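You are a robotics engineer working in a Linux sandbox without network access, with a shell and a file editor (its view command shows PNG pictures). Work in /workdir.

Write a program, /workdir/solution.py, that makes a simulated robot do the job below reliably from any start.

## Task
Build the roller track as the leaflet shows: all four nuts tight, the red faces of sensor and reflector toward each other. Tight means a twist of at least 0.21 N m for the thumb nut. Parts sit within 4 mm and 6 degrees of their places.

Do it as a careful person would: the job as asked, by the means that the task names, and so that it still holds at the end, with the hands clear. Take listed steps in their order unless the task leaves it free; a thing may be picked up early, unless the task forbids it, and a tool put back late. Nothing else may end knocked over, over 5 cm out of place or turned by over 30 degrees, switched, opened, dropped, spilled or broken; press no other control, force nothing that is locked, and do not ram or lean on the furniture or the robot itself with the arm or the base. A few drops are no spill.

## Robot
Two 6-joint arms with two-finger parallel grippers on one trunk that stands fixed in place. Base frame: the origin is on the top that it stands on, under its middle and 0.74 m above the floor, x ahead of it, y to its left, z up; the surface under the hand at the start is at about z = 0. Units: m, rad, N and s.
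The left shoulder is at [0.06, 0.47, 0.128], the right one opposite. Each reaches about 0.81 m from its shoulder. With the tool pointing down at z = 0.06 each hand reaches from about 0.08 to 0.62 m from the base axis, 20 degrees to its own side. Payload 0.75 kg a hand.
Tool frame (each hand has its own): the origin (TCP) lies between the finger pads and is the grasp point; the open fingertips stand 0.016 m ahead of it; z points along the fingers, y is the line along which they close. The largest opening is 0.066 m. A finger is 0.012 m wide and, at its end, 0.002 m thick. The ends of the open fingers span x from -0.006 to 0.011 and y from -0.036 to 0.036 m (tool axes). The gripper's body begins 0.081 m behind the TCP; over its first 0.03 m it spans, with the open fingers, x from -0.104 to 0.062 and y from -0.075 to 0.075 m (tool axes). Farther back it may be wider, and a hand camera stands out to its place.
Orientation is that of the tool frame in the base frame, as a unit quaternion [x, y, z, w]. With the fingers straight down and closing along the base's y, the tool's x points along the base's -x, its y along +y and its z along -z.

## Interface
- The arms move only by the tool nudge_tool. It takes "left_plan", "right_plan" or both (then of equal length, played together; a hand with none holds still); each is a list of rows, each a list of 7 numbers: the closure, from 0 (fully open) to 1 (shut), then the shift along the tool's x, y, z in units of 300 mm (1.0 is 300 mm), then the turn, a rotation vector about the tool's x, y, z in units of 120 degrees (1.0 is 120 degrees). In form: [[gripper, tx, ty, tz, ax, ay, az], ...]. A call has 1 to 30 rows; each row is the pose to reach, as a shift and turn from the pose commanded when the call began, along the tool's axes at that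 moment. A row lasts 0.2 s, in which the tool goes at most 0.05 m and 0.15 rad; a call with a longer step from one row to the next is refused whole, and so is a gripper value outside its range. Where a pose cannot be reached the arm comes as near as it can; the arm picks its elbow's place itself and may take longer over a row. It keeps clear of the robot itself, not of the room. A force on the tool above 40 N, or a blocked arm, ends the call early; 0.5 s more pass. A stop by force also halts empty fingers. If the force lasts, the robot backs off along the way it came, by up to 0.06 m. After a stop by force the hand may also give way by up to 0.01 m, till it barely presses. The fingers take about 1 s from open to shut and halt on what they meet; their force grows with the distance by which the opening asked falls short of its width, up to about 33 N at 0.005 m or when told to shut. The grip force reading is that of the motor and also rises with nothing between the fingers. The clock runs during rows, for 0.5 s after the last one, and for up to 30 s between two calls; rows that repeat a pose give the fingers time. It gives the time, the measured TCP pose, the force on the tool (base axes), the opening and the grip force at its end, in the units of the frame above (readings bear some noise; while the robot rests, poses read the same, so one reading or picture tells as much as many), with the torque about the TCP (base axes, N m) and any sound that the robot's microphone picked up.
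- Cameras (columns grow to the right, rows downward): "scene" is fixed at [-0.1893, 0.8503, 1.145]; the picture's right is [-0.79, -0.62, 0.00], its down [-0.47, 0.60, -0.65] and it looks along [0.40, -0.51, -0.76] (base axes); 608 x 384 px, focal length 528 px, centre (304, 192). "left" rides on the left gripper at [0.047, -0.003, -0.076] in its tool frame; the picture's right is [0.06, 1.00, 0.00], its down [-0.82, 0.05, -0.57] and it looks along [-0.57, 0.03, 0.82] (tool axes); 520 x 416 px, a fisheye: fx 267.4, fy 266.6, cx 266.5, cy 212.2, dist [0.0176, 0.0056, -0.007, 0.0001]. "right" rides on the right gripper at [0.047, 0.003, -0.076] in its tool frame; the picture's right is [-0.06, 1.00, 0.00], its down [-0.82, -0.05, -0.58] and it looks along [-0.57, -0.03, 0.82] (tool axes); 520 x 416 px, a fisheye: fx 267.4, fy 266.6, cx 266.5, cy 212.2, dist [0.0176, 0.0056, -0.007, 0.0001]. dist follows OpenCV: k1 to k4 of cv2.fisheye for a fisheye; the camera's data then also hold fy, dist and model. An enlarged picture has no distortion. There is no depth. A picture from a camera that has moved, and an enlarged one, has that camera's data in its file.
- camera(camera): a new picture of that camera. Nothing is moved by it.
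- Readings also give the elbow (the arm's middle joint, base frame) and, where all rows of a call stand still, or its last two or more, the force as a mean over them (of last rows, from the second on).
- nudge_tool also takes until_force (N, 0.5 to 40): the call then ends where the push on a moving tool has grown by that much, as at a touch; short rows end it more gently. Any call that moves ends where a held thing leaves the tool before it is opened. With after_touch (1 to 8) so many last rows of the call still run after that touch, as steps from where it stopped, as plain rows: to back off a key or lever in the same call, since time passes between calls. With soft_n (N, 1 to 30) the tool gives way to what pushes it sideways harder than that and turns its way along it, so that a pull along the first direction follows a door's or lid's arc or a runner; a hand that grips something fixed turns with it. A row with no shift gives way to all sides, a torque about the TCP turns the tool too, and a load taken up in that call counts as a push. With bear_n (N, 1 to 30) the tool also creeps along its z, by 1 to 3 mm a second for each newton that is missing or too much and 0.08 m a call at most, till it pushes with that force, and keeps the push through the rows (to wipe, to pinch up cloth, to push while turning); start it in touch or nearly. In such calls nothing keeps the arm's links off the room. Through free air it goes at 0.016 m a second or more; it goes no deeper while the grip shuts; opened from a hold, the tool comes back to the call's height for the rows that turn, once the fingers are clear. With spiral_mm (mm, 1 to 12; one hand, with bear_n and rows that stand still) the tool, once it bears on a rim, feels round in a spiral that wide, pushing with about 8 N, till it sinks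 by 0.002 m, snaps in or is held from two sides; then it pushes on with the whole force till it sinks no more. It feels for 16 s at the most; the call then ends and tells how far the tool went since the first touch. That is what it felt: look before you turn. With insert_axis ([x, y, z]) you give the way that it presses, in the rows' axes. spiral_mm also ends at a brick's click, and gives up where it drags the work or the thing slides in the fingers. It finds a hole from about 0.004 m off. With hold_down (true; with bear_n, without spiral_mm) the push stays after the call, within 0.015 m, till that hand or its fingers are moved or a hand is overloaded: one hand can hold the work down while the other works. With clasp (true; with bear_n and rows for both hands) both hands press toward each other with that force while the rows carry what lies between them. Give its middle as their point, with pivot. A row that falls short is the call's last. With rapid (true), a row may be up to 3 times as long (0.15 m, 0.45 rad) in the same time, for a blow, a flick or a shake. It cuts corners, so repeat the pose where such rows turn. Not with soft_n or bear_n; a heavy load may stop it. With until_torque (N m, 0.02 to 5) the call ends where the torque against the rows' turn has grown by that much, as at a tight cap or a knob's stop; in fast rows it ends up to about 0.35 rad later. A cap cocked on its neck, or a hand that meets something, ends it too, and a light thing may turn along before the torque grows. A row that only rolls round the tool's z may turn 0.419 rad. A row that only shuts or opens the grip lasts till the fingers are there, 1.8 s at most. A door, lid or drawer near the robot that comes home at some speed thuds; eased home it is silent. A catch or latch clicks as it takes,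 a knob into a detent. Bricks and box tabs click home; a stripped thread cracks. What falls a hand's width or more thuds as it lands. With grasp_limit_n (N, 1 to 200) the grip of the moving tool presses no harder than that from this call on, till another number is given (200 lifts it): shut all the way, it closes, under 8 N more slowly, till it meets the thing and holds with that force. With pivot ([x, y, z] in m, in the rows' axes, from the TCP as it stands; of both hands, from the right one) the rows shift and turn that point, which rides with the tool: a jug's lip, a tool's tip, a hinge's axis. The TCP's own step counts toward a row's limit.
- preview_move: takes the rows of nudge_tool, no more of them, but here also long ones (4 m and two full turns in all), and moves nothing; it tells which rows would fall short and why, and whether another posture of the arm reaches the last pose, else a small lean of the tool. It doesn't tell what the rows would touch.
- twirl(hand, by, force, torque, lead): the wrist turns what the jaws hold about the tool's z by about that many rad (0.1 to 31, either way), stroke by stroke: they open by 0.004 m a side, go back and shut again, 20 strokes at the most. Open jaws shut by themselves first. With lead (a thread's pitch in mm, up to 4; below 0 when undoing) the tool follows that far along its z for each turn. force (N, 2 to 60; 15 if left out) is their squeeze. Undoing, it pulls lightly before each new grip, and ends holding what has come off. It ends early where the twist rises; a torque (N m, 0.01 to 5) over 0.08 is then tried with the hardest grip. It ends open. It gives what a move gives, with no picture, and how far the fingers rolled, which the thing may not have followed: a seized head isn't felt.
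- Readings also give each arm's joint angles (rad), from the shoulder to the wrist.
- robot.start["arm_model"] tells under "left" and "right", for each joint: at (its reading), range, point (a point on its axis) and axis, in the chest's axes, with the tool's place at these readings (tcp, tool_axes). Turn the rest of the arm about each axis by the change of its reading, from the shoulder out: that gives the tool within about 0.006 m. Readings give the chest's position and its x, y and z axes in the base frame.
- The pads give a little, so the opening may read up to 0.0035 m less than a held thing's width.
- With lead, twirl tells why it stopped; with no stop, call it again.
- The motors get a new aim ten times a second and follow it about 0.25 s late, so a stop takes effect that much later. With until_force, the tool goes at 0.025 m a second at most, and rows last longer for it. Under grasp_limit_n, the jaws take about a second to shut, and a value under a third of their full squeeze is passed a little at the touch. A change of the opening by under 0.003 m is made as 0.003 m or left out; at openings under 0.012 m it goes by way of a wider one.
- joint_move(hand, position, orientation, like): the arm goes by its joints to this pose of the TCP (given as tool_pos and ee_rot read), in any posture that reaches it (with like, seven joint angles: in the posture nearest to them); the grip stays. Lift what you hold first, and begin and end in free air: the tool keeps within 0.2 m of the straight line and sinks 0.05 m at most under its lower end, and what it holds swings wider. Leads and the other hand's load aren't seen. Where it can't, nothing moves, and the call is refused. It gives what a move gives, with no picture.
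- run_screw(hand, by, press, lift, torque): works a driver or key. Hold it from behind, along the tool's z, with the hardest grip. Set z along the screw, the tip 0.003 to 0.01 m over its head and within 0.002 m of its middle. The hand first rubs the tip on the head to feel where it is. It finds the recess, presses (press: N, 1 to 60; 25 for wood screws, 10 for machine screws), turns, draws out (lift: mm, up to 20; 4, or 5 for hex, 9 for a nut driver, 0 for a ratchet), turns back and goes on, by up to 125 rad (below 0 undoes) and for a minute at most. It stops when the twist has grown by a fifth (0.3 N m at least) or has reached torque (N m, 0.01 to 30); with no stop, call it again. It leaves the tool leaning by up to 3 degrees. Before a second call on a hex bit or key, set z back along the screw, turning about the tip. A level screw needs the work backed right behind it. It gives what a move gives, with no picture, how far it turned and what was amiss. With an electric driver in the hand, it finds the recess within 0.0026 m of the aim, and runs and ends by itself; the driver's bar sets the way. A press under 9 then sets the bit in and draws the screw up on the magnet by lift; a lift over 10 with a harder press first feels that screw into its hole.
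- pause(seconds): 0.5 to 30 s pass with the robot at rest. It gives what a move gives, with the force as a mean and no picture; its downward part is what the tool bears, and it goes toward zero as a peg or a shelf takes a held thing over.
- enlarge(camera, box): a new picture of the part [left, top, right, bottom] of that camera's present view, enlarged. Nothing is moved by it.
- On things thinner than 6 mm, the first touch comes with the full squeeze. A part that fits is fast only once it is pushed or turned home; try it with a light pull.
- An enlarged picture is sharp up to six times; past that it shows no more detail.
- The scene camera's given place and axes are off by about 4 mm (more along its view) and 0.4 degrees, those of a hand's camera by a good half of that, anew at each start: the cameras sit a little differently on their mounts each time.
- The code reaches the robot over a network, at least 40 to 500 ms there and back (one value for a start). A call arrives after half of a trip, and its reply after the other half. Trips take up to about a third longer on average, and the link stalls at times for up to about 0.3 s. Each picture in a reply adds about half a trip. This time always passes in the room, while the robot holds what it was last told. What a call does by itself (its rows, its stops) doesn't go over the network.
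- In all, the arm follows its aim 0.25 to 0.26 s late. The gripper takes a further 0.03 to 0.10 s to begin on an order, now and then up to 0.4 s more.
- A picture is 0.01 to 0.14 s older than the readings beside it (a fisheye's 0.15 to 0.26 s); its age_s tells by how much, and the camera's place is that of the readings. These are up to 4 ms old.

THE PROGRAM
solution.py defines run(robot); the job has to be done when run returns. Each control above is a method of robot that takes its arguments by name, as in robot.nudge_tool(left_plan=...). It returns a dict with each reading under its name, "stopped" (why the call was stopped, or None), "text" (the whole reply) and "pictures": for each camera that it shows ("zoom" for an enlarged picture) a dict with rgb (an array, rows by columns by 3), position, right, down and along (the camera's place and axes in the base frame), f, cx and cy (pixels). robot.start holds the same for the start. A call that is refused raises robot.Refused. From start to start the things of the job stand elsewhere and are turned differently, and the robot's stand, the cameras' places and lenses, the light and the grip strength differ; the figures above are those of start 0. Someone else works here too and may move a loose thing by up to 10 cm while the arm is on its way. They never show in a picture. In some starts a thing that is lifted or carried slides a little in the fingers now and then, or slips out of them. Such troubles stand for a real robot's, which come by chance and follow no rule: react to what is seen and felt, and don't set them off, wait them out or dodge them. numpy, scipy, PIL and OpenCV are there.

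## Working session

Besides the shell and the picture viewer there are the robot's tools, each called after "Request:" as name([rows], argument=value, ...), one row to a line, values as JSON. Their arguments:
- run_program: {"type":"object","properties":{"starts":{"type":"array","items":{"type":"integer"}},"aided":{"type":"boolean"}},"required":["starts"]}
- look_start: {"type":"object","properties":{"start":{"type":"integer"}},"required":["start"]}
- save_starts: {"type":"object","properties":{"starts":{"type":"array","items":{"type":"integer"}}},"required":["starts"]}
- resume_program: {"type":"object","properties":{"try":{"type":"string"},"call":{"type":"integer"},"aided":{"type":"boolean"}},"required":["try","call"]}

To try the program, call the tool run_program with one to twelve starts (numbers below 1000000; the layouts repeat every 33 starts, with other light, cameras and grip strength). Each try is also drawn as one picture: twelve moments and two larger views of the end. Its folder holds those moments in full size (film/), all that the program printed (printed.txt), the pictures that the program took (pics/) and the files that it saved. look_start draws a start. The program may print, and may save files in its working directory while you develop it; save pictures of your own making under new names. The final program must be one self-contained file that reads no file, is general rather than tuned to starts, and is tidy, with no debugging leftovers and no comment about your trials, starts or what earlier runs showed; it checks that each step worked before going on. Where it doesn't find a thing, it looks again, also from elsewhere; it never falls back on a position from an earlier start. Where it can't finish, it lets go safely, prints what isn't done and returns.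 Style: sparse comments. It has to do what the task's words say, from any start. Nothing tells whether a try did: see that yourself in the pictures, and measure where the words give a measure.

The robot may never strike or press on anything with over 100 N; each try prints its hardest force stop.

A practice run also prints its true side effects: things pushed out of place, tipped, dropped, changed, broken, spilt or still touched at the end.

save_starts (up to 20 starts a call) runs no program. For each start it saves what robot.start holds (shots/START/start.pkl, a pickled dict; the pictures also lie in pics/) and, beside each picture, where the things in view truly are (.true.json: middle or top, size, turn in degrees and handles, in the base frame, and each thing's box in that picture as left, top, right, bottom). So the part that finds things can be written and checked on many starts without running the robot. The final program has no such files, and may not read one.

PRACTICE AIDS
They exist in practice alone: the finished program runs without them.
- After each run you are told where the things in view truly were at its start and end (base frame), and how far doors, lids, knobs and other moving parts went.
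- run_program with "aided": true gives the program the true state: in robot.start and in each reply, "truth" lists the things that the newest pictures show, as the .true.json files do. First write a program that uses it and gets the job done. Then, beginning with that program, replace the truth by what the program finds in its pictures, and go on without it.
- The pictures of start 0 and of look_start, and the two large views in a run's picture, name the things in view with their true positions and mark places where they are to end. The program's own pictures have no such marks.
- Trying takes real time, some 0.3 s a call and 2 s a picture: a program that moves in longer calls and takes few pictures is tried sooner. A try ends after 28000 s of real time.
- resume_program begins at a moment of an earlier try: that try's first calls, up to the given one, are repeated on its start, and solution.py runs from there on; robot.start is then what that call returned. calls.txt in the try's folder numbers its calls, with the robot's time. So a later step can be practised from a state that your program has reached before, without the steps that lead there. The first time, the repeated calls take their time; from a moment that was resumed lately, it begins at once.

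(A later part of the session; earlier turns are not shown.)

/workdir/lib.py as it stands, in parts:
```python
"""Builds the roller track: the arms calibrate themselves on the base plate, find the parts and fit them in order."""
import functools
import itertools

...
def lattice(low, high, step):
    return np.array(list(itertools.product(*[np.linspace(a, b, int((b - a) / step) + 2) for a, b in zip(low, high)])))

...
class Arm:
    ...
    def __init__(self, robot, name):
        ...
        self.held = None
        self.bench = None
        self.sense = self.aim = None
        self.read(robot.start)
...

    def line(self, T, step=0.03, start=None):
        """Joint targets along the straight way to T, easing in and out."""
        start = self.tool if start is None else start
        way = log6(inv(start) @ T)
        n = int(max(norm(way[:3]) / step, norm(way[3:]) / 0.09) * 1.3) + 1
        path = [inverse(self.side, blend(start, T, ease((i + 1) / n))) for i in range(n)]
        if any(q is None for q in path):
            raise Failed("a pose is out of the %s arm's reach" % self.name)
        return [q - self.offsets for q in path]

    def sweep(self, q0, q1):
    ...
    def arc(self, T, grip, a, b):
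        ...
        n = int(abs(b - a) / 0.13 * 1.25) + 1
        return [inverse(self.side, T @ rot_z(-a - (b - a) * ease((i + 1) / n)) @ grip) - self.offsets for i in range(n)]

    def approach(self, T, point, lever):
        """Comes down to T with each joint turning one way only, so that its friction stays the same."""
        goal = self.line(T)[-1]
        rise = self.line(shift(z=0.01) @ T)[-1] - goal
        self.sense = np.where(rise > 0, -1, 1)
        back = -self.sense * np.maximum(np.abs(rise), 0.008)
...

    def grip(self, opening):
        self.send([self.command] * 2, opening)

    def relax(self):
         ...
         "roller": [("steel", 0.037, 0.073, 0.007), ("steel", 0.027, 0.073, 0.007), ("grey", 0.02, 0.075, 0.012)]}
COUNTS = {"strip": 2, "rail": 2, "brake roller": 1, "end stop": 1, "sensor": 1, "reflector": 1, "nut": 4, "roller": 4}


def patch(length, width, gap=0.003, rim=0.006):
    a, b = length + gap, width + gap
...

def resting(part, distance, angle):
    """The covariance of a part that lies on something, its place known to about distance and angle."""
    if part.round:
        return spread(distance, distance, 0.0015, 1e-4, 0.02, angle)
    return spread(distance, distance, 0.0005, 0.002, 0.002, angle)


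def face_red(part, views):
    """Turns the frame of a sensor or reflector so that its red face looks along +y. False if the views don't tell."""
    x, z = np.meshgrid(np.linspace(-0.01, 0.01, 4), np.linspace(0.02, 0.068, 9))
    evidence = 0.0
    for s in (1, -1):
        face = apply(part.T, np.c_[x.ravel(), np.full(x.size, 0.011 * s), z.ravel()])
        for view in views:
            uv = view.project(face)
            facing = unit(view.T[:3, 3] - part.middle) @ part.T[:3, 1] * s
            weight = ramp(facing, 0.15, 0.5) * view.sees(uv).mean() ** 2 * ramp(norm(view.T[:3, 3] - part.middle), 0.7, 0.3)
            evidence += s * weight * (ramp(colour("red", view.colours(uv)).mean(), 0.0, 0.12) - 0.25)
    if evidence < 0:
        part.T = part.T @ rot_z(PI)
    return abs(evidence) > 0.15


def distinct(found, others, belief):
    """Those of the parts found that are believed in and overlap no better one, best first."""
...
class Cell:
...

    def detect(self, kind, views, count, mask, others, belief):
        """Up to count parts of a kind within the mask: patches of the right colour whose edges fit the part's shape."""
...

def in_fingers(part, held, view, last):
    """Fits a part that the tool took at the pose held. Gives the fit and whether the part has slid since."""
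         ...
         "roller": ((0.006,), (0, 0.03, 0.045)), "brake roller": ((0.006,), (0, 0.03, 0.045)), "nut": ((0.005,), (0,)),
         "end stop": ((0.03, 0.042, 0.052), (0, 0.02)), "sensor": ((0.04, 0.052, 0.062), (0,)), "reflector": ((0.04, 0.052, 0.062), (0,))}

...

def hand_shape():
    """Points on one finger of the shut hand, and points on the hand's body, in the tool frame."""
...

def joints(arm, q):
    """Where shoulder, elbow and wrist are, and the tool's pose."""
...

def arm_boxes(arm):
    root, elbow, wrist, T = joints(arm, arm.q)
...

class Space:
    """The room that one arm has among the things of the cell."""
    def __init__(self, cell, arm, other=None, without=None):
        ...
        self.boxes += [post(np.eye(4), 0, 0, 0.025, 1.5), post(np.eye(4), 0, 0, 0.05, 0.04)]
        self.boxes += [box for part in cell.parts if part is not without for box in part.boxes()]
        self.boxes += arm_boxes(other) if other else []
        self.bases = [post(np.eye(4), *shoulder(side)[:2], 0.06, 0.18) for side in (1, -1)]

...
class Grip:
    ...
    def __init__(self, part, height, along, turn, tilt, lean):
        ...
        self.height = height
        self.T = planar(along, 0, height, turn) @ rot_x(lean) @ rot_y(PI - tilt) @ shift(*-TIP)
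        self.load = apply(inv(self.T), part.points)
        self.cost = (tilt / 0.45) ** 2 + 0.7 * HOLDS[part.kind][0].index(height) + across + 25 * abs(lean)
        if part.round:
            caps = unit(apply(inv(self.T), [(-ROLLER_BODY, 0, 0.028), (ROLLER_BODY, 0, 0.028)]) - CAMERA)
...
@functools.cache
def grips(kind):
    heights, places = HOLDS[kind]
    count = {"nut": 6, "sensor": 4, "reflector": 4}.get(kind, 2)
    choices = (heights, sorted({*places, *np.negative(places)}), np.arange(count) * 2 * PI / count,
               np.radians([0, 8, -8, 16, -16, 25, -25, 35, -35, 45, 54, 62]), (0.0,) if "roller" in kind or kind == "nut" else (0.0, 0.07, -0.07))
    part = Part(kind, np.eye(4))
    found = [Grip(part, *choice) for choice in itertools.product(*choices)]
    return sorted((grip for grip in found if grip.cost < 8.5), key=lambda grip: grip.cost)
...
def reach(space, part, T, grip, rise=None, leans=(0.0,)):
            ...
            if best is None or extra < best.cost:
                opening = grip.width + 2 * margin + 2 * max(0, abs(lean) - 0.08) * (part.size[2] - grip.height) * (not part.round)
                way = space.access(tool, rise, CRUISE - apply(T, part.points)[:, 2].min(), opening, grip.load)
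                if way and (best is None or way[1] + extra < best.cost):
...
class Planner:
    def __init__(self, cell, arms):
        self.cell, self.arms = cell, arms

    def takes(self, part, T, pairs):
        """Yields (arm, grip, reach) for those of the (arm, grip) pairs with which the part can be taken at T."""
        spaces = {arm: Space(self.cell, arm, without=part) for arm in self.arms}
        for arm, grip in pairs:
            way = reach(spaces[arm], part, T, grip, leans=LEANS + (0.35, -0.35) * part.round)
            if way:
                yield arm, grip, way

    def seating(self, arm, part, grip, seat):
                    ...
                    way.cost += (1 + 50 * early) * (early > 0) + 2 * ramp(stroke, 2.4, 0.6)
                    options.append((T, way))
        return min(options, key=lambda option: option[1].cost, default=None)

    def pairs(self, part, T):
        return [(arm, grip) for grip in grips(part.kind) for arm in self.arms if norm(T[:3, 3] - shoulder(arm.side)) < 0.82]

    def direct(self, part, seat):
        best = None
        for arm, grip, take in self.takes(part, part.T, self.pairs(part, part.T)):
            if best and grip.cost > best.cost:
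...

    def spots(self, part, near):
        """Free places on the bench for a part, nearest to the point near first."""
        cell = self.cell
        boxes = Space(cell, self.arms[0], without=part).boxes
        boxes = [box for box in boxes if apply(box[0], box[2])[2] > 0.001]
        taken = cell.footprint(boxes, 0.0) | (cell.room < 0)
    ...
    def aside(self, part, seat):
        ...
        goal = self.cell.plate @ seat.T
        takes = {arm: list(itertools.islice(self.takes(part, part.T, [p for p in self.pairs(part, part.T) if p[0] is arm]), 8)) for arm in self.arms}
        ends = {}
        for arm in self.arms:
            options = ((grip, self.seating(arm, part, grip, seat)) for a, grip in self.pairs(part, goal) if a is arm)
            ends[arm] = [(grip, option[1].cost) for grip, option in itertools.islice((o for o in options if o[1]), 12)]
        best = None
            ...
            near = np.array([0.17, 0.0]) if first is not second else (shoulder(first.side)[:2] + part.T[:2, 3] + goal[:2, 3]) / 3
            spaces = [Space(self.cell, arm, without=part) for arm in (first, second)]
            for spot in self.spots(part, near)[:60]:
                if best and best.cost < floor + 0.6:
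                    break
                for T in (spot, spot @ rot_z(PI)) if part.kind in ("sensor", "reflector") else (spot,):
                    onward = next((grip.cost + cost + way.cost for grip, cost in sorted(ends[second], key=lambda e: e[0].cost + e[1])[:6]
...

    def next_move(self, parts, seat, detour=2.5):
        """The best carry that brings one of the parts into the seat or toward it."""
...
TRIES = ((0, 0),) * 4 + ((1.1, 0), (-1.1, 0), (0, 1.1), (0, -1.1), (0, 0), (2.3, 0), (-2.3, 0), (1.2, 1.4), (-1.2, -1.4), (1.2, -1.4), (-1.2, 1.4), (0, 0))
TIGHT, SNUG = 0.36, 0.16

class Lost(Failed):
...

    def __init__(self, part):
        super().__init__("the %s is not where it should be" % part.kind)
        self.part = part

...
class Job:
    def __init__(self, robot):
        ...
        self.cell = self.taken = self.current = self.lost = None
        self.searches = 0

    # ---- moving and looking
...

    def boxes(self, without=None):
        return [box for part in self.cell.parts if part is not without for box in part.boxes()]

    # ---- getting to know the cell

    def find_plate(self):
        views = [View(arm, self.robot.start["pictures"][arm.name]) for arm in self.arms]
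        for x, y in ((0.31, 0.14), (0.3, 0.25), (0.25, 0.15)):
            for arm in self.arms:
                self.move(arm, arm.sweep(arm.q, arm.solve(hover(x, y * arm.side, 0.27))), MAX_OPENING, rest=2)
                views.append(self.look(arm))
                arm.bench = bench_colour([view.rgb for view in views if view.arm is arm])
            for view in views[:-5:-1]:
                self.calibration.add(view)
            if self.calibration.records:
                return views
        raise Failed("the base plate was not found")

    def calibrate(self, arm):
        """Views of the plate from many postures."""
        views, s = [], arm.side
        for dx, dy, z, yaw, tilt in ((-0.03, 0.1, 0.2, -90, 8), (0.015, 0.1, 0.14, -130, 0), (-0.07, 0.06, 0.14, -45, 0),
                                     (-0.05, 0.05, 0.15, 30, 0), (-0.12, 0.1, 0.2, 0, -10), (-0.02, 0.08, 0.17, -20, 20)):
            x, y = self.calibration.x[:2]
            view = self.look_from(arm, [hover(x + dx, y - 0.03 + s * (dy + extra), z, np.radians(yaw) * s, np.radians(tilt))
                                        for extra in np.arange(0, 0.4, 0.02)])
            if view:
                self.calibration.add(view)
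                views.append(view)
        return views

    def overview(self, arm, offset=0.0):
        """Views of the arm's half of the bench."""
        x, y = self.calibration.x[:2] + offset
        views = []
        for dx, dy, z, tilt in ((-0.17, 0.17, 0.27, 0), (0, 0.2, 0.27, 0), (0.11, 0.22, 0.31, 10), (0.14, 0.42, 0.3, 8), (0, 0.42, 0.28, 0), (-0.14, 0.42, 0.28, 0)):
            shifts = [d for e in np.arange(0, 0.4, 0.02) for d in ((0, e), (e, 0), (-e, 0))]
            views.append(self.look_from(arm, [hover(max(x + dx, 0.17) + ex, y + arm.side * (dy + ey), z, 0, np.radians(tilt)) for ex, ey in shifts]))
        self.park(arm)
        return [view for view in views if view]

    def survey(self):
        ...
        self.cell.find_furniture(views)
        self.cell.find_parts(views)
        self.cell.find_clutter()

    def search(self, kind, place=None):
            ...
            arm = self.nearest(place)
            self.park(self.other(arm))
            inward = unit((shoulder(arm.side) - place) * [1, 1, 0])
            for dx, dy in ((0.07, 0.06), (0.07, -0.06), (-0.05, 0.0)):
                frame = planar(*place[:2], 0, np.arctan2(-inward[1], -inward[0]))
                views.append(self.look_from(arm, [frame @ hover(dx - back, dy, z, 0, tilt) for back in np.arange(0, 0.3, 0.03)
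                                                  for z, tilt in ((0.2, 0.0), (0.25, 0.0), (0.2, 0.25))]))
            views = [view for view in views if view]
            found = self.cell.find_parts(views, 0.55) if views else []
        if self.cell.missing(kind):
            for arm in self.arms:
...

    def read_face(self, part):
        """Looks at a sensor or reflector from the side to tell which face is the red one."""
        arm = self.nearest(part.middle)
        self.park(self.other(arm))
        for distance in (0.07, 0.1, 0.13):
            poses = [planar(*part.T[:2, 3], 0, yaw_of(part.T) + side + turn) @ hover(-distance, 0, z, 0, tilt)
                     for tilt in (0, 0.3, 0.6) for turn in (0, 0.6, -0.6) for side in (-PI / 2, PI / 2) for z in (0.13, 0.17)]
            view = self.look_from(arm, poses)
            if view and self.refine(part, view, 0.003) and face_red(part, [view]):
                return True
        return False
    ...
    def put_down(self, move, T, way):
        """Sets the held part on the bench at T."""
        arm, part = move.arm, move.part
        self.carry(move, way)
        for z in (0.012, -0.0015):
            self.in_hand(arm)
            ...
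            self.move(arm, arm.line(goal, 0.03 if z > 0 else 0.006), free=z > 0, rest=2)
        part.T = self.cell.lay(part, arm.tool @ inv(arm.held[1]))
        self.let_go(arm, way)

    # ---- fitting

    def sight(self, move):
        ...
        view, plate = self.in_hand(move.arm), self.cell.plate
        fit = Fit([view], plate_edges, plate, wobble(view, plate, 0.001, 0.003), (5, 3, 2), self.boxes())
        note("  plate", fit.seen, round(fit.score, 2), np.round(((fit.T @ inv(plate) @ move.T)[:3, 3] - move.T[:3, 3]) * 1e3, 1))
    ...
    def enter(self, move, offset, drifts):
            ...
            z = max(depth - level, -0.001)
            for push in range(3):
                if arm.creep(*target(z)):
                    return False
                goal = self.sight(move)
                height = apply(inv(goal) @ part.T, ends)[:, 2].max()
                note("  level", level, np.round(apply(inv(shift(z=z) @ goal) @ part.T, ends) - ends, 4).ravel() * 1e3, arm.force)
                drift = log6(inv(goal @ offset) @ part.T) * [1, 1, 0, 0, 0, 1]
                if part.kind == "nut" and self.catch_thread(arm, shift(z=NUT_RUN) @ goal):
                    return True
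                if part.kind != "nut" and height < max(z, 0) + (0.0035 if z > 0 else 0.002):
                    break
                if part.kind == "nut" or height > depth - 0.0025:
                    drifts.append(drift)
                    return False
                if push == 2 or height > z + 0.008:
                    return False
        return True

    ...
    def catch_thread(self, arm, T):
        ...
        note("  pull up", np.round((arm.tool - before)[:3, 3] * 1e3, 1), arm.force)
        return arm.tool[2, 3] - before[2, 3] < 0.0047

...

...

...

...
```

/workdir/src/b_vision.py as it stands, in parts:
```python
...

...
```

View /workdir/v/a.png

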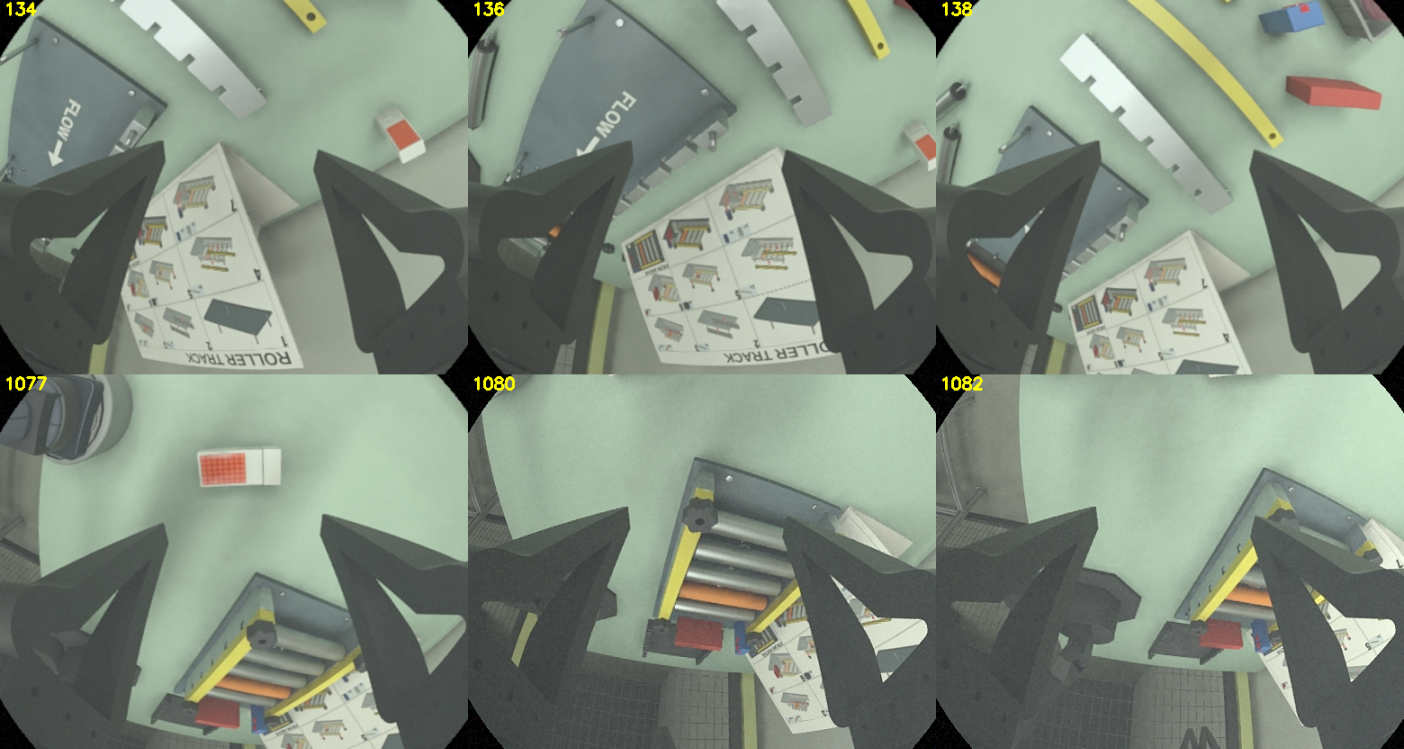

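```bash
cd /workdir && cp -r src src_028 && python - <<'E'
from ed import sub
# ---- a_base
sub('a_base.py','import functools\n','import copy\nimport functools\n')
sub('a_base.py','''        path = [inverse(self.side, blend(start, T, ease((i + 1) / n))) for i in range(n)]
        if any(q is None for q in path):
            raise Failed("a pose is out of the %s arm's reach" % self.name)
        return [q - self.offsets for q in path]
''','''        return self.through([blend(start, T, ease((i + 1) / n)) for i in range(n)])

    def through(self, poses):
        path = [self.solve(T, -0.05) for T in poses]
        if any(q is None for q in path) or np.abs(np.diff(path + path[-1:], axis=0)).max() > 1:
            raise Failed("a pose is out of the %s arm's reach" % self.name)
        return path
''')
sub('a_base.py','''    def line(self, T, step=0.03, start=None):
        """Joint targets along the straight way to T, easing in and out."""
        start = self.tool if start is None else start
''','''    def line(self, T, step=0.03):
        """Joint targets along the straight way to T, easing in and out."""
        start = self.tool
''')
sub('a_base.py','''        return [inverse(self.side, T @ rot_z(-a - (b - a) * ease((i + 1) / n)) @ grip) - self.offsets for i in range(n)]''',
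'''        return self.through([T @ rot_z(-a - (b - a) * ease((i + 1) / n)) @ grip for i in range(n)])''')
sub('a_base.py','''        goal = self.line(T)[-1]
        rise = self.line(shift(z=0.01) @ T)[-1] - goal
''','''        goal, above = self.through([T, shift(z=0.01) @ T])
        rise = above - goal
''')
sub('a_base.py','''        goal = self.line(T)[-1]

        def error''','''        goal, = self.through([T])

        def error''')
sub('a_base.py','''    def grip(self, opening):
        self.send([self.command] * 2, opening)
''','''    def grip(self, opening, rows=2):
        self.send([self.command] * rows, opening)

    def feel_down(self):
        """Presses lightly downward and feels round till the held thing sinks."""
        self.send([self.command] * 2, bear_n=6, spiral_mm=4, insert_axis=(-self.read_pose[2, :3]).tolist())
        self.relax()
''')
sub('a_base.py','''        self.bench = None
''','''        self.bench = self.open_view = None
''')
# ---- b_vision
sub('b_vision.py','''    def hole(self, centre, radius, count=10):
        a = np.arange(count) * 2 * PI / count
        outward = np.c_[np.cos(a), np.sin(a), 0 * a]
        self.add(centre + radius * outward, np.cross(UP, outward), outward, "dark")
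''','''    def hole(self, centre, radius, count=10, axis=UP):
        a = np.arange(count) * 2 * PI / count
        outward = np.outer(np.cos(a), [1, 0, 0]) + np.outer(np.sin(a), np.cross(axis, [1, 0, 0]))
        self.add(centre + radius * outward, np.cross(axis, outward), outward, "dark")
''')
# ---- d_parts
sub('d_parts.py','''TIP = np.array([0.004, 0.0, 0.016])
''','''HOLES = {"rail": (0.125, 0.005), "strip": (0.125, 0.005), "end stop": (0.035, 0.00375), "sensor": (0.01, 0.00375), "reflector": (0.01, 0.00375)}
HOUSINGS = ("sensor", "reflector")
TIP = np.array([0.004, 0.0, 0.016])
# A part stands upright, or lies toppled on its broad or its narrow side; what was its top then points along +y.
LIES = (np.eye(4), rot_x(-PI / 2), rot_x(-PI / 2) @ rot_z(PI / 2))


def lies(kind):
    return range(3 if kind in HOUSINGS else 2 if kind in HOLES else 1)
''')
sub('d_parts.py','''    def __init__(self, kind, T):
        self.kind, self.T = kind, T
        self.size = np.array(SIZES[kind])
        self.low, self.high = self.size * [-0.5, -0.5, 0], self.size * [0.5, 0.5, 1]
        self.round = "roller" in kind
        self.fitted = self.refound = False
        self.faced = kind not in ("sensor", "reflector")
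        self.belief = 1.0
''','''    def __init__(self, kind, T, lie=0):
        self.kind, self.T, self.lie = kind, T, lie
        self.size = np.abs(LIES[lie][:3, :3] @ SIZES[kind])
        self.low, self.high = self.size * [-0.5, -0.5, 0], self.size * [0.5, 0.5, 1]
        self.upright = shift(z=self.size[2] / 2) @ LIES[lie] @ shift(z=-SIZES[kind][2] / 2)
        self.round = "roller" in kind
        self.fitted = self.refound = False
        self.faced = kind == "strip" if lie else kind not in HOUSINGS
        self.belief = 1.0
        self.tried = []
''')
s=open('src/d_parts.py').read()
a=s.index('    def edges(self, eye):'); b=s.index('def facing_sides')
s=s[:a]+'''    def evidence(self, fit):
        """How well a fit bears the part out, from 0 to 1. A bright roller shows most clearly at its two caps."""
        if self.kind != "roller":
            return fit.score
        caps = [fit.agree[np.abs(fit.points[:, 0] - s * (ROLLER_BODY - ROLLER_CAP)) < 1e-5] for s in (1, -1)]
        caps = [cap.sum() / (len(cap) + 2) for cap in caps if len(cap) > 3] or [fit.score / 2]
        return 0.3 * fit.score + 0.45 * min(caps) + 0.25 * max(caps)

    def edges(self, eye):
        edges = Edges()
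        if self.round:
            roller_edges(edges, eye, "orange" if self.kind == "brake roller" else "dark")
        elif self.kind == "nut":
            nut_edges(edges, eye)
        elif self.kind == "rail" and not self.lie:
            rail_edges(edges, eye)
        elif self.kind in ("rail", "strip"):
            edges.box(eye, self.low, self.high, "yellow" if self.kind == "strip" else "any")
        else:
            near = norm(eye - self.size * [0, 0, 0.5]) < 0.2
            paint = {"end stop": "red", "sensor": "any" if near else "blue", "reflector": "any"}[self.kind]
            edges.box(eye, self.low + [0.0003, 0.0003, 0], self.high - 0.0003, paint, step=0.003, rounding=0.0018)
            for a, b, outward in facing_sides(eye, self.high - 0.0008):
                edges.line(a, b, outward - UP, "any" if near else "light")
            if near and self.kind in HOUSINGS and not self.lie:
                housing_edges(edges, eye, self.kind, self.faced)
        if self.lie:
            toppled_edges(edges, eye, self)
        elif self.kind in ("rail", "strip"):
            for x in (-0.125, 0.125):
                edges.hole(np.array([x, 0, self.size[2]]), 0.005)
        return edges


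def toppled_edges(edges, eye, part):
    """What tells the top of a toppled part from its underside: holes, slots and the seam."""
    x, y, z = part.high
    apart, radius = HOLES[part.kind]
    for side in (-1, 1) if part.kind in ("rail", "strip") else (-1,):
        for s in (-1, 1):
            centre = apply(part.upright, [s * apart, 0, 0]) * [1, -side, 1]
            if unit(eye - centre)[1] * side > 0.3:
                edges.hole(centre, radius, axis=[0, 1, 0])
    if part.kind in HOUSINGS:
        edges.line((0.002 - x, 0.018 - y, z - 0.0003), (x - 0.002, 0.018 - y, z - 0.0003), (0, 1, 0), "seam", step=0.002)
    for slot in SLOTS if part.kind == "rail" else ():
        corners = np.array([(0.0045, y - 0.002, z), (0.0045, y - 0.014, z), (-0.0045, y - 0.014, z), (-0.0045, y - 0.002, z)]) + [slot, 0, 0]
        for a, b in zip(corners, corners[1:]):
            edges.line(a, b, np.cross(b - a, UP), "any", step=0.002)


'''+s[b:]
s=s.replace('''        edges.line((-0.14, 0.009 * s, 0), (0.14, 0.009 * s, 0), (0, s, -1), "any", step=0.008)
    for x in (-0.125, 0.125):
        edges.hole(np.array([x, 0, 0.04]), 0.005)
''','''        edges.line((-0.14, 0.009 * s, 0), (0.14, 0.009 * s, 0), (0, s, -1), "any", step=0.008)
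''')
open('src/d_parts.py','w').write(s)
# ---- e_find
sub('e_find.py','''def patch(length''','''def looks(kind, lie):
    if not lie:
        return LOOKS[kind]
    x, y, z = Part(kind, np.eye(4), lie).high
    return [(paint, z, x, y) for paint in {"rail": ("white", "grey"), "reflector": ("white", "grey", "red")}.get(kind, LOOKS[kind][0][:1])]


def patch(length''')
sub('e_find.py','''def resting(part, distance, angle):
    """The covariance of a part that lies on something, its place known to about distance and angle."""
    if part.round:
        return spread(distance, distance, 0.0015, 1e-4, 0.02, angle)
    return spread(distance, distance, 0.0005, 0.002, 0.002, angle)


def face_red(part, views):
    """Turns the frame of a sensor or reflector so that its red face looks along +y. False if the views don't tell."""
    x, z''','''def showing(view, T, points, boxes):
    """How well the points would show in a view like this one if it were taken with the tool at T, from 0 to 1."""
    eye = apply(T @ inv(view.tool), view.T[:3, 3])
    ray = eye - points
    seen = view.sees(view.project(apply(view.tool @ inv(T), points))) & ~hidden(eye, points, boxes)
    return seen * ramp(ray[:, 2] / norm(ray), 0.4, 0.85) * ramp(norm(ray), 0.55, 0.18)


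def resting(part, distance, angle):
    """The covariance of a part that lies on something, its place known to about distance and angle."""
    if part.round:
        return spread(distance, distance, 0.0015, 1e-4, 0.02, angle)
    return spread(distance, distance, 0.0015 if part.size[0] > 0.2 else 0.0005, 0.002, 0.002, angle)


def face(part, views):
    """Turns a part's frame so that its red face, or the top of a toppled part, looks along +y. False if the views don't tell."""
    evidence = (toppled_evidence if part.lie else red_evidence)(part, views)
    note("face", part.kind, part.lie, round(evidence, 2))
    if evidence < 0:
        part.T = part.T @ rot_z(PI)
    return abs(evidence) > 0.15


def toppled_evidence(part, views):
    merits = [Fit([view], part.edges, T, resting(part, 0.001, 0.01) + wobble(view, T), (4, 2.5)).merit
              for view in best_views(views, part, 3) for T in (part.T, part.T @ rot_z(PI))]
    return (sum(merits[::2]) - sum(merits[1::2])) / 30


def red_evidence(part, views):
    x, z''')
sub('e_find.py','''        face = apply(part.T, np.c_[x.ravel(), np.full(x.size, 0.011 * s), z.ravel()])
        for view in views:
            uv = view.project(face)
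''','''        side = apply(part.T, np.c_[x.ravel(), np.full(x.size, 0.011 * s), z.ravel()])
        for view in views:
            uv = view.project(side)
''')
sub('e_find.py','''    if evidence < 0:
        part.T = part.T @ rot_z(PI)
    return abs(evidence) > 0.15


def distinct''','''    return evidence


def distinct''')
s=open('src/e_find.py').read()
a=s.index('    def detect(self'); b=s.index('def in_fingers')
s=s[:a]+'''    def boxes(self, without=None):
        return [box for part in self.parts if part is not without for box in part.boxes()]

    def detect(self, kind, lie, views, count, mask):
        """Candidates within the mask for count parts of a kind: patches of the right colour, fitted with the part's edges."""
        found = []
        for paint, level, length, width in looks(kind, lie):
            if len(distinct(found, self.parts, SURE)) >= count:
                break
            yaws = [0.0] if kind == "nut" else np.arange(0, PI, min(0.2, 0.007 / max(length, width)))
            share = self.grid.share(views, level, paint)[0]
            scores = [self.grid.match(share, patch(length, width), yaw) * mask for yaw in yaws]
            for score, x, y, yaw in self.grid.peaks(scores, yaws, count + 7, 0.15, (1.2 * length, max(0.018, width))):
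                part = Part(kind, planar(x, y, 0, yaw), lie)
                sure = distinct(found, self.parts, SURE)
                starts = [part.T] + [part.T @ rot_z(PI)] * (lie > 0)
                if part.round:
                    starts += [part.T @ shift(d) for d in (-0.014, -0.007, 0.007, 0.014)]
                elif length < 0.02:
                    starts += [part.T @ rot_z(a) for a in (-0.35, 0.35)]
                starts = [self.lay(part, T) for T in starts]
                part.T = starts[0]
                near = best_views(views, part, 4)
                if near and len(sure) < count and not any(part.overlaps(other) for other in sure):
                    prior = resting(part, 0.004, min(0.2, 0.004 / max(length, width)))
                    fit = max((Fit(near, part.edges, T, prior, (7, 4, 2.5), self.boxes()) for T in starts), key=part.evidence)
                    part.T, part.belief = fit.T, score ** 0.3 * part.evidence(fit) ** 0.7
                    found.append(part)
        return found

    def open_ground(self):
        """Where a loose part may lie, from 0 to 1."""
        taken = self.footprint(self.boxes(), 0.003)
        flat = np.maximum(self.floor, self.footprint(self.furniture(), 0.0) | taken)
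        within = np.minimum(*[norm(self.grid.xy - shoulder(side)[:2]) for side in (1, -1)]) < 0.8
        return (within & ~(taken | self.footprint(self.leaflet_boxes(), 0.0))) * ramp(cv2.blur(flat, (33, 33)), 0.1, 0.55)

    def missing(self, kind):
        return COUNTS[kind] - sum(part.kind == kind for part in self.parts)

    def before(self, seat, seats):
        """The cell as it will be when the seat's turn has come."""
        cell = copy.copy(self)
        cell.parts = self.parts + [Part(other.kind, self.plate @ other.T) for other in seats[:seats.index(seat)] if not other.part]
        return cell


'''+s[b:]
s=s.replace('"nut": 4, "roller": 4}\n','"nut": 4, "roller": 4}\nSURE, LIKELY, DOUBTFUL = 0.55, 0.45, 0.25\n')
open('src/e_find.py','w').write(s)
# ---- f_plan
sub('f_plan.py','((0.03, 0.042, 0.052), (0, 0.02))','((0.03, 0.042, 0.052), (0, 0.02, 0.032))')
s=open('src/f_plan.py').read()
a=s.index('def hand_shape'); b=s.index('def joints')
s=s[:a]+'''def finger_section(h):
    """The corners of the section of a shut finger, h behind its tip, in the tool frame."""
    x0, x1 = (np.interp(h, (0, 0.02, 0.04, 0.06), x) for x in ((-0.001, -0.011, -0.022, -0.03), (0.009, 0.0125, 0.017, 0.028)))
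    return np.array([(x0, 0.082 * h, TIP[2] - h), (x1, min(0.0012 + 0.45 * h, 0.027), TIP[2] - h)])


HAND_BOXES = np.array([((-0.036, -0.076, -0.105), (0.03, 0.076, -0.077)), ((0.04, -0.011, -0.105), (0.063, 0.011, -0.072)),
                       ((-0.104, -0.03, -0.145), (-0.04, 0.03, -0.095))])
BODY = np.concatenate([lattice(*box, 0.026) for box in HAND_BOXES])
FINGER = np.unique(np.concatenate([lattice(*finger_section(h), (0.006 + 0.1 * h) * np.array([1, 9, 1]))
                                   for h in (0, 0.006, 0.012, 0.02, 0.028, 0.037, 0.047, 0.058, 0.072)]), axis=0)


'''+s[b:]
a=s.index('def arm_boxes'); b=s.index('class Space')
s=s[:a]+'''def arm_boxes(arm, q, opening):
    root, elbow, wrist, T = joints(arm, q)
    boxes = [beam(root, elbow, 0.05), beam(elbow, wrist, 0.045), (T, np.array([-0.045, -0.045, -HAND]), np.array([0.045, 0.045, -0.1]))]
    boxes += [(T, low, high) for low, high in HAND_BOXES]
    for a, b in itertools.pairwise((0, 0.015, 0.03, 0.045, 0.095)):
        corners = np.r_[finger_section(a), finger_section(b)] + [0, opening / 2, 0]
        boxes += [(T, side.min(0), side.max(0)) for side in (corners, corners * [1, -1, 1])]
    return boxes


'''+s[b:]
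open('src/f_plan.py','w').write(s)
sub('a_base.py','for a, b in zip(low, high)])))','for a, b, step in np.broadcast(low, high, step)])))')
sub('f_plan.py','''        self.boxes += [box for part in cell.parts if part is not without for box in part.boxes()]
        self.boxes += arm_boxes(other) if other else []
''','''        self.boxes += cell.boxes(without) + (arm_boxes(other, other.q, other.opening) if other else [])
''')
sub('f_plan.py','''        self.T = planar(along, 0, height, turn) @ rot_x(lean)''','''        self.T = rot_z(turn) @ shift(along, 0, height) @ rot_x(lean)''')
sub('f_plan.py','''        self.cost = (tilt / 0.45) ** 2 + 0.7 * HOLDS[part.kind][0].index(height) + across + 25 * abs(lean)
''','''        self.cost = (tilt / 0.45) ** 2 + 25 * abs(lean) + (0 if part.lie else 0.7 * HOLDS[part.kind][0].index(height) + across)
''')
sub('f_plan.py','''def grips(kind):
    heights, places = HOLDS[kind]
    count = {"nut": 6, "sensor": 4, "reflector": 4}.get(kind, 2)
    choices = (heights, sorted({*places, *np.negative(places)}), np.arange(count) * 2 * PI / count,
''','''def grips(kind, lie=0):
    heights, places = HOLDS[kind]
    count = {"nut": 6, "sensor": 4, "reflector": 4}.get(kind, 2)
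    turns = np.arange(count) * 2 * PI / count
    if lie:
        heights, places, turns = (0.005,), (0.02,) if kind in HOUSINGS else (0.026, 0.036), turns[1::2] if kind in HOUSINGS else turns
    choices = (heights, sorted({*places, *np.negative(places)}), turns,
''')
sub('f_plan.py','''    part = Part(kind, np.eye(4))
''','''    part = Part(kind, np.eye(4), lie)
''')
sub('f_plan.py','''                opening = grip.width + 2 * margin + 2 * max(0, abs(lean) - 0.08) * (part.size[2] - grip.height) * (not part.round)
''','''                slant = max(0, abs(lean) - 0.08) * (part.size[2] - grip.height) * (not part.round)
                opening = min(grip.width + 2 * (margin + slant), MAX_OPENING)
''')
sub('f_plan.py','''    def __init__(self, cell, arms):
        self.cell, self.arms = cell, arms
''','''    def __init__(self, cell, arms, seats):
        self.cell, self.arms, self.seats = cell, arms, seats
''')
sub('f_plan.py','''    def takes(self, part, T, pairs):
        """Yields (arm, grip, reach) for those of the (arm, grip) pairs with which the part can be taken at T."""
        spaces = {arm: Space(self.cell, arm, without=part) for arm in self.arms}
        for arm, grip in pairs:
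            way = reach(spaces[arm], part, T, grip, leans=LEANS + (0.35, -0.35) * part.round)
            if way:
                yield arm, grip, way
''','''    def takes(self, part, arms, cell=None):
        """Yields (arm, grip, reach) for the ways in which the arms can take the part, the best grips first."""
        spaces = {arm: Space(cell or self.cell, arm, without=part) for arm in arms if norm(part.middle - shoulder(arm.side)) < 0.82}
        for grip, arm in itertools.product(grips(part.kind, part.lie), spaces):
            way = reach(spaces[arm], part, part.T, grip, leans=LEANS + (0.35, -0.35) * part.round)
            if way:
                way.cost += part.tried.count((arm, grip))
                yield arm, grip, way
''')
sub('f_plan.py','''                    options.append((T, way))
''','''                    options.append((way.T @ inv(grip.T), way))
''')
sub('f_plan.py','''    def pairs(self, part, T):
        return [(arm, grip) for grip in grips(part.kind) for arm in self.arms if norm(T[:3, 3] - shoulder(arm.side)) < 0.82]

''','')
sub('f_plan.py','in self.takes(part, part.T, self.pairs(part, part.T)):','in self.takes(part, self.arms):')
sub('f_plan.py','''        takes = {arm: list(itertools.islice(self.takes(part, part.T, [p for p in self.pairs(part, part.T) if p[0] is arm]), 8)) for arm in self.arms}
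        ends = {}
        for arm in self.arms:
            options = ((grip, self.seating(arm, part, grip, seat)) for a, grip in self.pairs(part, goal) if a is arm)
''','''        takes = {arm: list(itertools.islice(self.takes(part, [arm]), 8)) for arm in self.arms}
        ends = {}
        for arm in self.arms:
            options = ((grip, self.seating(arm, part, grip, seat)) for grip in grips(part.kind) if norm(goal[:3, 3] - shoulder(arm.side)) < 0.82)
''')
sub('f_plan.py','''            spaces = [Space(self.cell, arm, without=part) for arm in (first, second)]
''','''            spaces = Space(self.cell, first, without=part), Space(self.cell.before(seat, self.seats), second, without=part)
''')
sub('f_plan.py','if part.kind in ("sensor", "reflector") else (spot,)','if part.kind in HOUSINGS else (spot,)')
sub('f_plan.py','''    def next_move(self''','''    def clearing(self):
        """A carry that clears away a part which lies on the plate, or which the growing track would shut in."""
        frame = [(self.cell.plate, PLATE_LOW + [0.004, 0.004, 0], PLATE_HIGH + [-0.004, -0.004, 0.1])]
        for part in self.cell.parts:
            gap = distances(apply(part.T, part.points), frame).min()
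            if not part.fitted and not part.lie and gap < 0.12:
                seats = [seat for seat in self.seats if seat.kind == part.kind and not seat.part]
                later = gap > 0 and next(self.takes(part, self.arms, self.cell.before(seats[-1], self.seats)), None)
                move = not (later and later[1].cost + later[2].cost < 6) and self.aside(part, seats[0])
                if move and (not later or gap < 0 or norm((move.T - part.T)[:2, 3]) > 0.05):
                    return move
        return None

    def handover(self, part):
        """Two carries that stand a toppled part up: one hand holds it out aslant, the other takes it and sets it down."""
        upright = Part(part.kind, np.eye(4))
        takes = sorted(itertools.islice(self.takes(part, self.arms), 24), key=lambda take: take[1].cost + take[2].cost)
        spots = self.spots(upright, np.array([0.17, 0.0]), part)[:80]
        for (giver, grip, take), x, yaw in itertools.product(takes, (0.27, 0.2), (0, 0.4, -0.4)):
            taker = self.arms[giver is self.arms[0]]
            T = planar(x, 0, 0.21, yaw + PI * (giver.side > 0)) @ rot_x(PI / 4)
            if any(q is None or Space(self.cell, giver, without=part).clearance(q, grip.width, grip.load) < 0.02
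                   for q in (giver.solve(T @ grip.T @ shift(z=-back), 0.15) for back in (0.06, 0))):
                continue
            space = Space(self.cell, taker, without=part)
            space.boxes += arm_boxes(giver, giver.solve(T @ grip.T), grip.width + 0.005)
            for hold in grips(part.kind):
                tool = T @ part.upright @ hold.T
                if all(q is not None and space.clearance(q, hold.width + 0.016) > 0.009
                       for q in (taker.solve(tool @ shift(z=-back), 0.15) for back in (0, 0.02, 0.045, 0.08))):
                    ground = Space(self.cell, taker, without=part)
                    for spot in (spot @ rot_z(a) for spot in spots for a in (0, PI)):
                        put = reach(ground, upright, spot, hold)
                        if put and put.cost < 1:
                            upright.T = spot
                            return Move(giver, part, grip, take, T, None, 0), Move(taker, upright, hold, put, spot, put, 0)
        return None

    def next_move(self''')
sub('f_plan.py','''    def spots(self, part, near):
        """Free places on the bench for a part, nearest to the point near first."""
        cell = self.cell
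        boxes = Space(cell, self.arms[0], without=part).boxes
''','''    def spots(self, part, near, without):
        """Free places on the bench for a part, nearest to the point near first."""
        cell = self.cell
        boxes = Space(cell, self.arms[0], without=without).boxes
''')
sub('f_plan.py','self.spots(part, near)[:60]','self.spots(part, near, part)[:60]')
E
python - <<'E'
import sys; sys.path.insert(0,'/workdir')
from ed import sub
s=open('/workdir/src/g_job.py').read()
a=s.index('TRIES = '); b=s.index('TIGHT, SNUG')
s=s[:a]+'''TRIES = ((0, 0), (0, 0), (0, 0), (1.2, 0), (-1.2, 0), (0, 0), (2.4, 0), (-2.4, 0), (0, 1.1), (0, -1.1), (1.2, 0), (-1.2, 0), (3.6, 0), (-3.6, 0), (2.4, 0), (-2.4, 0))
'''+s[b:]
a=s.index('    def boxes(self, without=None):'); b=s.index('    # ---- getting to know')
s=s[:a]+'''    def scan(self, points, count, earlier=()):
        """Up to count new views, each from where it shows most of the points that are not well seen yet."""
        boxes = self.cell.leaflet_boxes() + [box for part in self.cell.parts if part.fitted for box in part.boxes()]
        views, last = [], None
        for _ in range(count):
            need = np.prod([1 - 0.8 * showing(view, view.tool, points, boxes) for view in [*earlier, *views]] + [np.ones(len(points))], axis=0)
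            options = []
            for point, arm in itertools.product(self.rng.choice(points, 120, p=need / need.sum()), self.arms):
                heading = np.arctan2(*(point - shoulder(arm.side))[1::-1])
                turn, tilt, distance = self.rng.uniform((-1.8, -0.25, 0.2), (1.8, 0.6, 0.36))
                T = hover(*point, heading + turn, tilt) @ pose(-CAMERA - distance * np.array([-0.15, 0, 1]))
                if T[2, 3] > 0.13 and arm.solve(T, 0.03) is not None:
                    options.append((need @ showing(arm.open_view, T, points, boxes) * (1.4 if arm is last else 1), arm, T))
            options.sort(key=lambda option: -option[0])
            for arm in dict.fromkeys(arm for _, arm, _ in options):
                self.park(self.other(arm))
                view = self.look_from(arm, [T for _, other, T in options if other is arm][:40])
                if view:
                    views, last = views + [view], arm
                    break
        return views

'''+s[b:]
a=s.index('        self.cell.find_parts(views)\n'); b=s.index('    def read_face')
s=s[:a]+'''        self.locate(views)
        if any(map(self.cell.missing, COUNTS)):
            self.locate(views + self.scan(self.ground(), 8, views))
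        self.cell.find_clutter()

    def ground(self):
        """Points all over the bench where a loose part may lie."""
        return self.cell.grid.at(0.02)[::9, ::9][self.cell.open_ground()[::9, ::9] > 0.5]

    def candidates(self, kind, views, mask, toppled):
        found = [part for lie in (lies(kind) if toppled else [0]) for part in self.cell.detect(kind, lie, views, self.cell.missing(kind), mask)]
        note("  candidates", kind, *["%d:%.2f(%.3f,%.3f)" % (p.lie, p.belief, *p.middle[:2]) for p in sorted(found, key=lambda p: -p.belief)[:6]])
        return distinct(found, self.cell.parts, DOUBTFUL)

    def locate(self, views, again=False):
        """Adds the missing parts that the views show. Doubtful ones, and all that are found again, get a close look first."""
        cell = self.cell
        for kind in filter(cell.missing, COUNTS):
            for part in self.candidates(kind, views, cell.open_ground(), again)[:cell.missing(kind) + 2]:
                if cell.missing(kind) and not any(part.overlaps(other) for other in cell.parts + self.ghosts):
                    seen, close = [part], []
                    if again or part.belief < SURE:
                        close = self.scan(apply(part.T, part.points), 2)
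                        seen = self.candidates(kind, close, cell.footprint(part.boxes(), 0.025) * cell.open_ground(), again) if close else seen
                    if seen and seen[0].belief > LIKELY:
                        part = seen[0]
                        part.faced, part.refound = part.faced or face(part, views + close), again
                        cell.parts.append(part)
                        note("found", part.kind, part.lie, np.round(part.middle, 3), round(part.belief, 2))
                    else:
                        self.ghosts.append(part)

    def search(self, kind, place=None):
        """Looks for a missing part: first round the place where it was, then all over the bench."""
        views, ground, self.ghosts = [], self.ground(), []
        rounds = [(ground, 7), (ground, 7)]
        if place is not None:
            rounds[:0] = [(ground[norm((ground - place)[:, :2]) < radius], 2) for radius in (0.13, 0.22)]
        for points, count in rounds:
            if self.cell.missing(kind) and len(points):
                views += self.scan(points, count, views)
                self.locate(views, again=True)

    # ---- taking and setting down

    def fit(self, part, views, prior):
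        starts = [part.T @ rot_z(a) for a in (np.arange(4) * PI / 12 if part.kind == "nut" else [0.0])]
        fits = [Fit(views, part.edges, T, prior + wobble(views[-1], T), (9, 6, 4, 2.5), self.cell.boxes(part)) for T in starts]
        return max(fits, key=lambda fit: fit.merit)

    def refine(self, part, views, distance):
        """Updates the pose of a part at rest from views. False if the last one doesn't show it there."""
        fit = self.fit(part, views[-1:], resting(part, distance, min(0.15, distance / part.high[0])))
        note("refine", part.kind, fit.seen, round(fit.score, 2), round(part.evidence(fit), 2), np.round(log6(inv(part.T) @ fit.T) * 1e3, 1))
        if max(part.evidence(fit), fit.score) < (0.25 if part.refound else 0.4) or fit.support < 6:
            return False
        part.T = fit.T
        if len(views) > 1:
            part.T = self.fit(part, views, resting(part, 0.003, 0.02)).T
            note("  joint", np.round(log6(inv(fit.T) @ part.T) * 1e3, 1), round(part.T[2, 3] * 1e3, 1))
        return True

'''+s[b:]
a=s.index('    def in_the_way'); b=s.index('    def recover')
s=s[:a]+'''    def stand_up(self, first, second):
        """Passes a toppled part from one hand to the other in mid-air; the second hand sets it down upright."""
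        giver, taker, lying, part, hold = first.arm, second.arm, first.part, second.part, second.grip
        note("== stand up", giver.name, lying.kind, lying.lie, np.round(first.grip.T[:3, 3], 3), np.round(hold.T[:3, 3], 3), np.round(second.T[:2, 3], 2))
        self.take(first)
        self.travel(giver, first.T @ giver.held[1])
        self.in_hand(giver)
        part.T, opening = lying.T @ lying.upright, hold.width + 0.016
        self.travel(taker, part.T @ hold.T @ shift(z=-0.08), MAX_OPENING)
        for back in (0.045, 0.0):
            fit = Fit([self.look(taker)], part.edges, part.T, spread(*[0.002] * 3, *[0.02] * 3), (12, 7, 4, 2.5), arm_boxes(giver, giver.q, giver.opening))
            note("  offered", fit.seen, round(fit.score, 2), np.round(log6(inv(part.T) @ fit.T) * 1e3, 1))
            part.T = fit.T if fit.score > 0.4 else part.T
            self.move(taker, taker.line(part.T @ hold.T @ shift(z=-back), 0.015), opening if back == 0 else None, rest=2)
        taker.grip(0.0)
        if not hold.holds(taker.opening):
            taker.grip(opening)
            self.move(taker, taker.line(taker.tool @ shift(z=-0.08)))
            self.park(taker)
            raise Failed("the %s wasn't taken over" % part.kind)
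        giver.grip(first.grip.width + 0.012)
        giver.held, taker.held, self.taken, self.current = None, (part, hold.T), hold.T, second
        self.cell.parts[self.cell.parts.index(lying)] = part
        self.move(giver, giver.line(giver.tool @ shift(z=-0.06), 0.015), free=False)
        part.T = taker.tool @ inv(hold.T)
        self.park(giver)
        self.in_hand(taker)
        self.put_down(second, second.T, second.put)

    def step(self, seat):
        """Does the next thing that brings the seat nearer to being done."""
        if seat.part:
            return self.screw(seat) if seat.kind == "nut" else self.confirm(self.current.arm, seat)
        planner = Planner(self.cell, self.arms, self.seats)
        parts = [part for part in self.cell.parts if part.kind == seat.kind and not part.fitted]
        for part in parts:
            part.faced = part.faced or self.read_face(part)
            if not part.faced:
                raise Lost(part)
            moves = part.lie and planner.handover(part)
            if moves:
                return self.stand_up(*moves)
        move = planner.clearing() or planner.next_move([part for part in parts if not part.lie], seat)
        if move:
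            return self.carry_out(move)
        if self.cell.missing(seat.kind):
            self.search(seat.kind)
            raise Failed("a %s was not in sight" % seat.kind)
        raise Lost(min(parts, key=lambda part: part.belief), "can't be got at")

'''+s[b:]
open('/workdir/src/g_job.py','w').write(s)
g='g_job.py'
sub(g,'''    def __init__(self, part):
        super().__init__("the %s is not where it should be" % part.kind)
''','''    def __init__(self, part, why="is not where it should be"):
        super().__init__("the %s %s" % (part.kind, why))
''')
sub(g,'''        self.searches = 0
''','''        self.ghosts = []
        self.rng = np.random.default_rng(0)
''')
sub(g,'''                views.append(self.look(arm))
                arm.bench''','''                arm.open_view = self.look(arm)
                views.append(arm.open_view)
                arm.bench''')
sub(g,'''    def overview(self, arm, offset=0.0):''','''    def overview(self, arm):''')
sub(g,'self.calibration.x[:2] + offset','self.calibration.x[:2]')
sub(g,'''        """Looks at a sensor or reflector from the side to tell which face is the red one."""
''','''        """Looks at a part from the side to tell which way it faces."""
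''')
sub(g,'''        for distance in (0.07, 0.1, 0.13):
            poses = [planar(*part.T[:2, 3], 0, yaw_of(part.T) + side + turn) @ hover(-distance, 0, z, 0, tilt)
                     for tilt in (0, 0.3, 0.6) for turn in (0, 0.6, -0.6) for side in (-PI / 2, PI / 2) for z in (0.13, 0.17)]
            view = self.look_from(arm, poses)
            if view and self.refine(part, view, 0.003) and face_red(part, [view]):
''','''        for distance, sides in ((0.07, (-1, 1)), (0.1, (1, -1)), (0.13, (-1, 1))):
            poses = [planar(*part.T[:2, 3], 0, yaw_of(part.T) + side * PI / 2 + turn) @ hover(-distance - part.lie * 0.02, 0, z, 0, tilt)
                     for tilt in (0, 0.3, 0.6) for turn in (0, 0.6, -0.6) for side in sides for z in (0.13 - 0.03 * (part.lie > 0), 0.17)]
            view = self.look_from(arm, poses)
            if view and self.refine(part, [view], 0.003) and face(part, [view]):
''')
sub(g,'''        self.park(self.other(arm))
        self.travel(arm, move.take.top, MAX_OPENING)
        if not self.refine(part, self.look(arm), 0.003):
            raise Lost(part)
        way = self.way_to(arm, part, grip)
        self.move(arm, arm.line(shift(z=way.rise) @ way.T), way.opening + 0.012, rest=2)
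        if not self.refine(part, self.look(arm), 0.0015):
            raise Lost(part)
''','''        self.current = move
        self.park(self.other(arm))
        # A long part is first seen from over its near end, which fixes both its place and its height.
        back = unit(move.take.top[:3, 0] * [1, 1, 0]) * max(0, grip.load[:, 0].max() - 0.06)
        views = [self.look_from(arm, [pose(k * (back + 0.3 * norm(back) * UP)) @ move.take.top for k in (1, 0.7, 0.4)]) if norm(back) > 0 else None]
        if views[0] is None:
            self.travel(arm, move.take.top, MAX_OPENING)
            views = [self.look(arm)]
        if not self.refine(part, views, 0.003):
            raise Lost(part)
        way = self.way_to(arm, part, grip)
        if norm((way.top - arm.tool)[:3, 3]) > 0.01:
            self.travel(arm, way.top)
        self.move(arm, arm.line(shift(z=way.rise) @ way.T), way.opening + 0.012, rest=2)
        if not self.refine(part, views * (part.size[0] > 0.15) + [self.look(arm)], 0.0015):
            raise Lost(part)
        part.tried.append((arm, grip))
''')
sub(g,'''        part.T = self.cell.lay(part, arm.tool @ inv(arm.held[1]))
''','''        part.T = self.cell.lay(part, arm.tool @ inv(arm.held[1]))
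        if part.round:
            arm.grip(move.grip.width + 0.003, rows=10)
''')
sub(g,'(5, 3, 2), self.boxes())','(5, 3, 2), self.cell.boxes())')
sub(g,'''            for push in range(3):
                if arm.creep(*target(z)):
                    return False
''','''            for push in range(3):
                if felt is False:
                    felt = True
                    arm.feel_down()
                elif felt:
                    arm.follow(arm.line(shift(z=z - height) @ arm.tool, 0.004), free=False)
                elif arm.creep(*target(z)):
                    return False
''')
sub(g,'''                if part.kind != "nut" and height < max(z, 0) + (0.0035 if z > 0 else 0.002):
                    break
                if part.kind == "nut" or height > depth - 0.0025:
                    drifts.append(drift)
                    return False
''','''                if part.kind != "nut" and height < max(z, 0) + (0.0035 if z > 0 else 0.006 if push == 2 or felt else 0.002):
                    break
                if felt is None and len(drifts) > 1 and seat.mouth == PIN_TOP and push < 2:
                    felt = False
                elif part.kind == "nut" or height > depth - 0.0025:
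                    drifts.append(drift)
                    return False
''')
sub(g,'''                if push == 2 or height > z + 0.008:
                    return False
''','''                elif push == 2 or height > z + 0.008:
                    return False
''')
sub(g,'''        arm, part = move.arm, move.part
        depth = move.seat.mouth - move.T[2, 3]
''','''        arm, part, seat, felt = move.arm, move.part, move.seat, None
        depth = seat.mouth - move.T[2, 3]
''')
sub(g,'before[2, 3] < 0.0047','before[2, 3] < 0.0061')
sub(g,'self.fit(part, view, resting(part, 0.0015, 0.01 + 0.1 * (part.kind == "nut"))), self.fit(part, view, spread','self.fit(part, [view], resting(part, 0.0015, 0.01 + 0.1 * (part.kind == "nut"))), self.fit(part, [view], spread')
sub(g,'if fit.score > 0.3 and off < 0.004:','if fit.score > 0.35 and fit.support > 14 and off < 0.004:')
sub(g,'if part.kind in ("sensor", "reflector") and self.read_face','if part.kind in HOUSINGS and self.read_face')
sub(g,'if self.refine(part, self.look(arm), 0.0015):\n            T = shift','if self.refine(part, [self.look(arm)], 0.0015):\n            T = shift')
sub(g,'''        self.current = move
        self.take(move)
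        if move.seat:''','''        self.take(move)
        if move.seat:''')
E
./mk.sh 1 && python - <<'E'
import sys; sys.path.insert(0,'/workdir')
import lib; print(lib.FINGER.shape, lib.BODY.shape)
E
```

```text
(86, 3) (144, 3)
```

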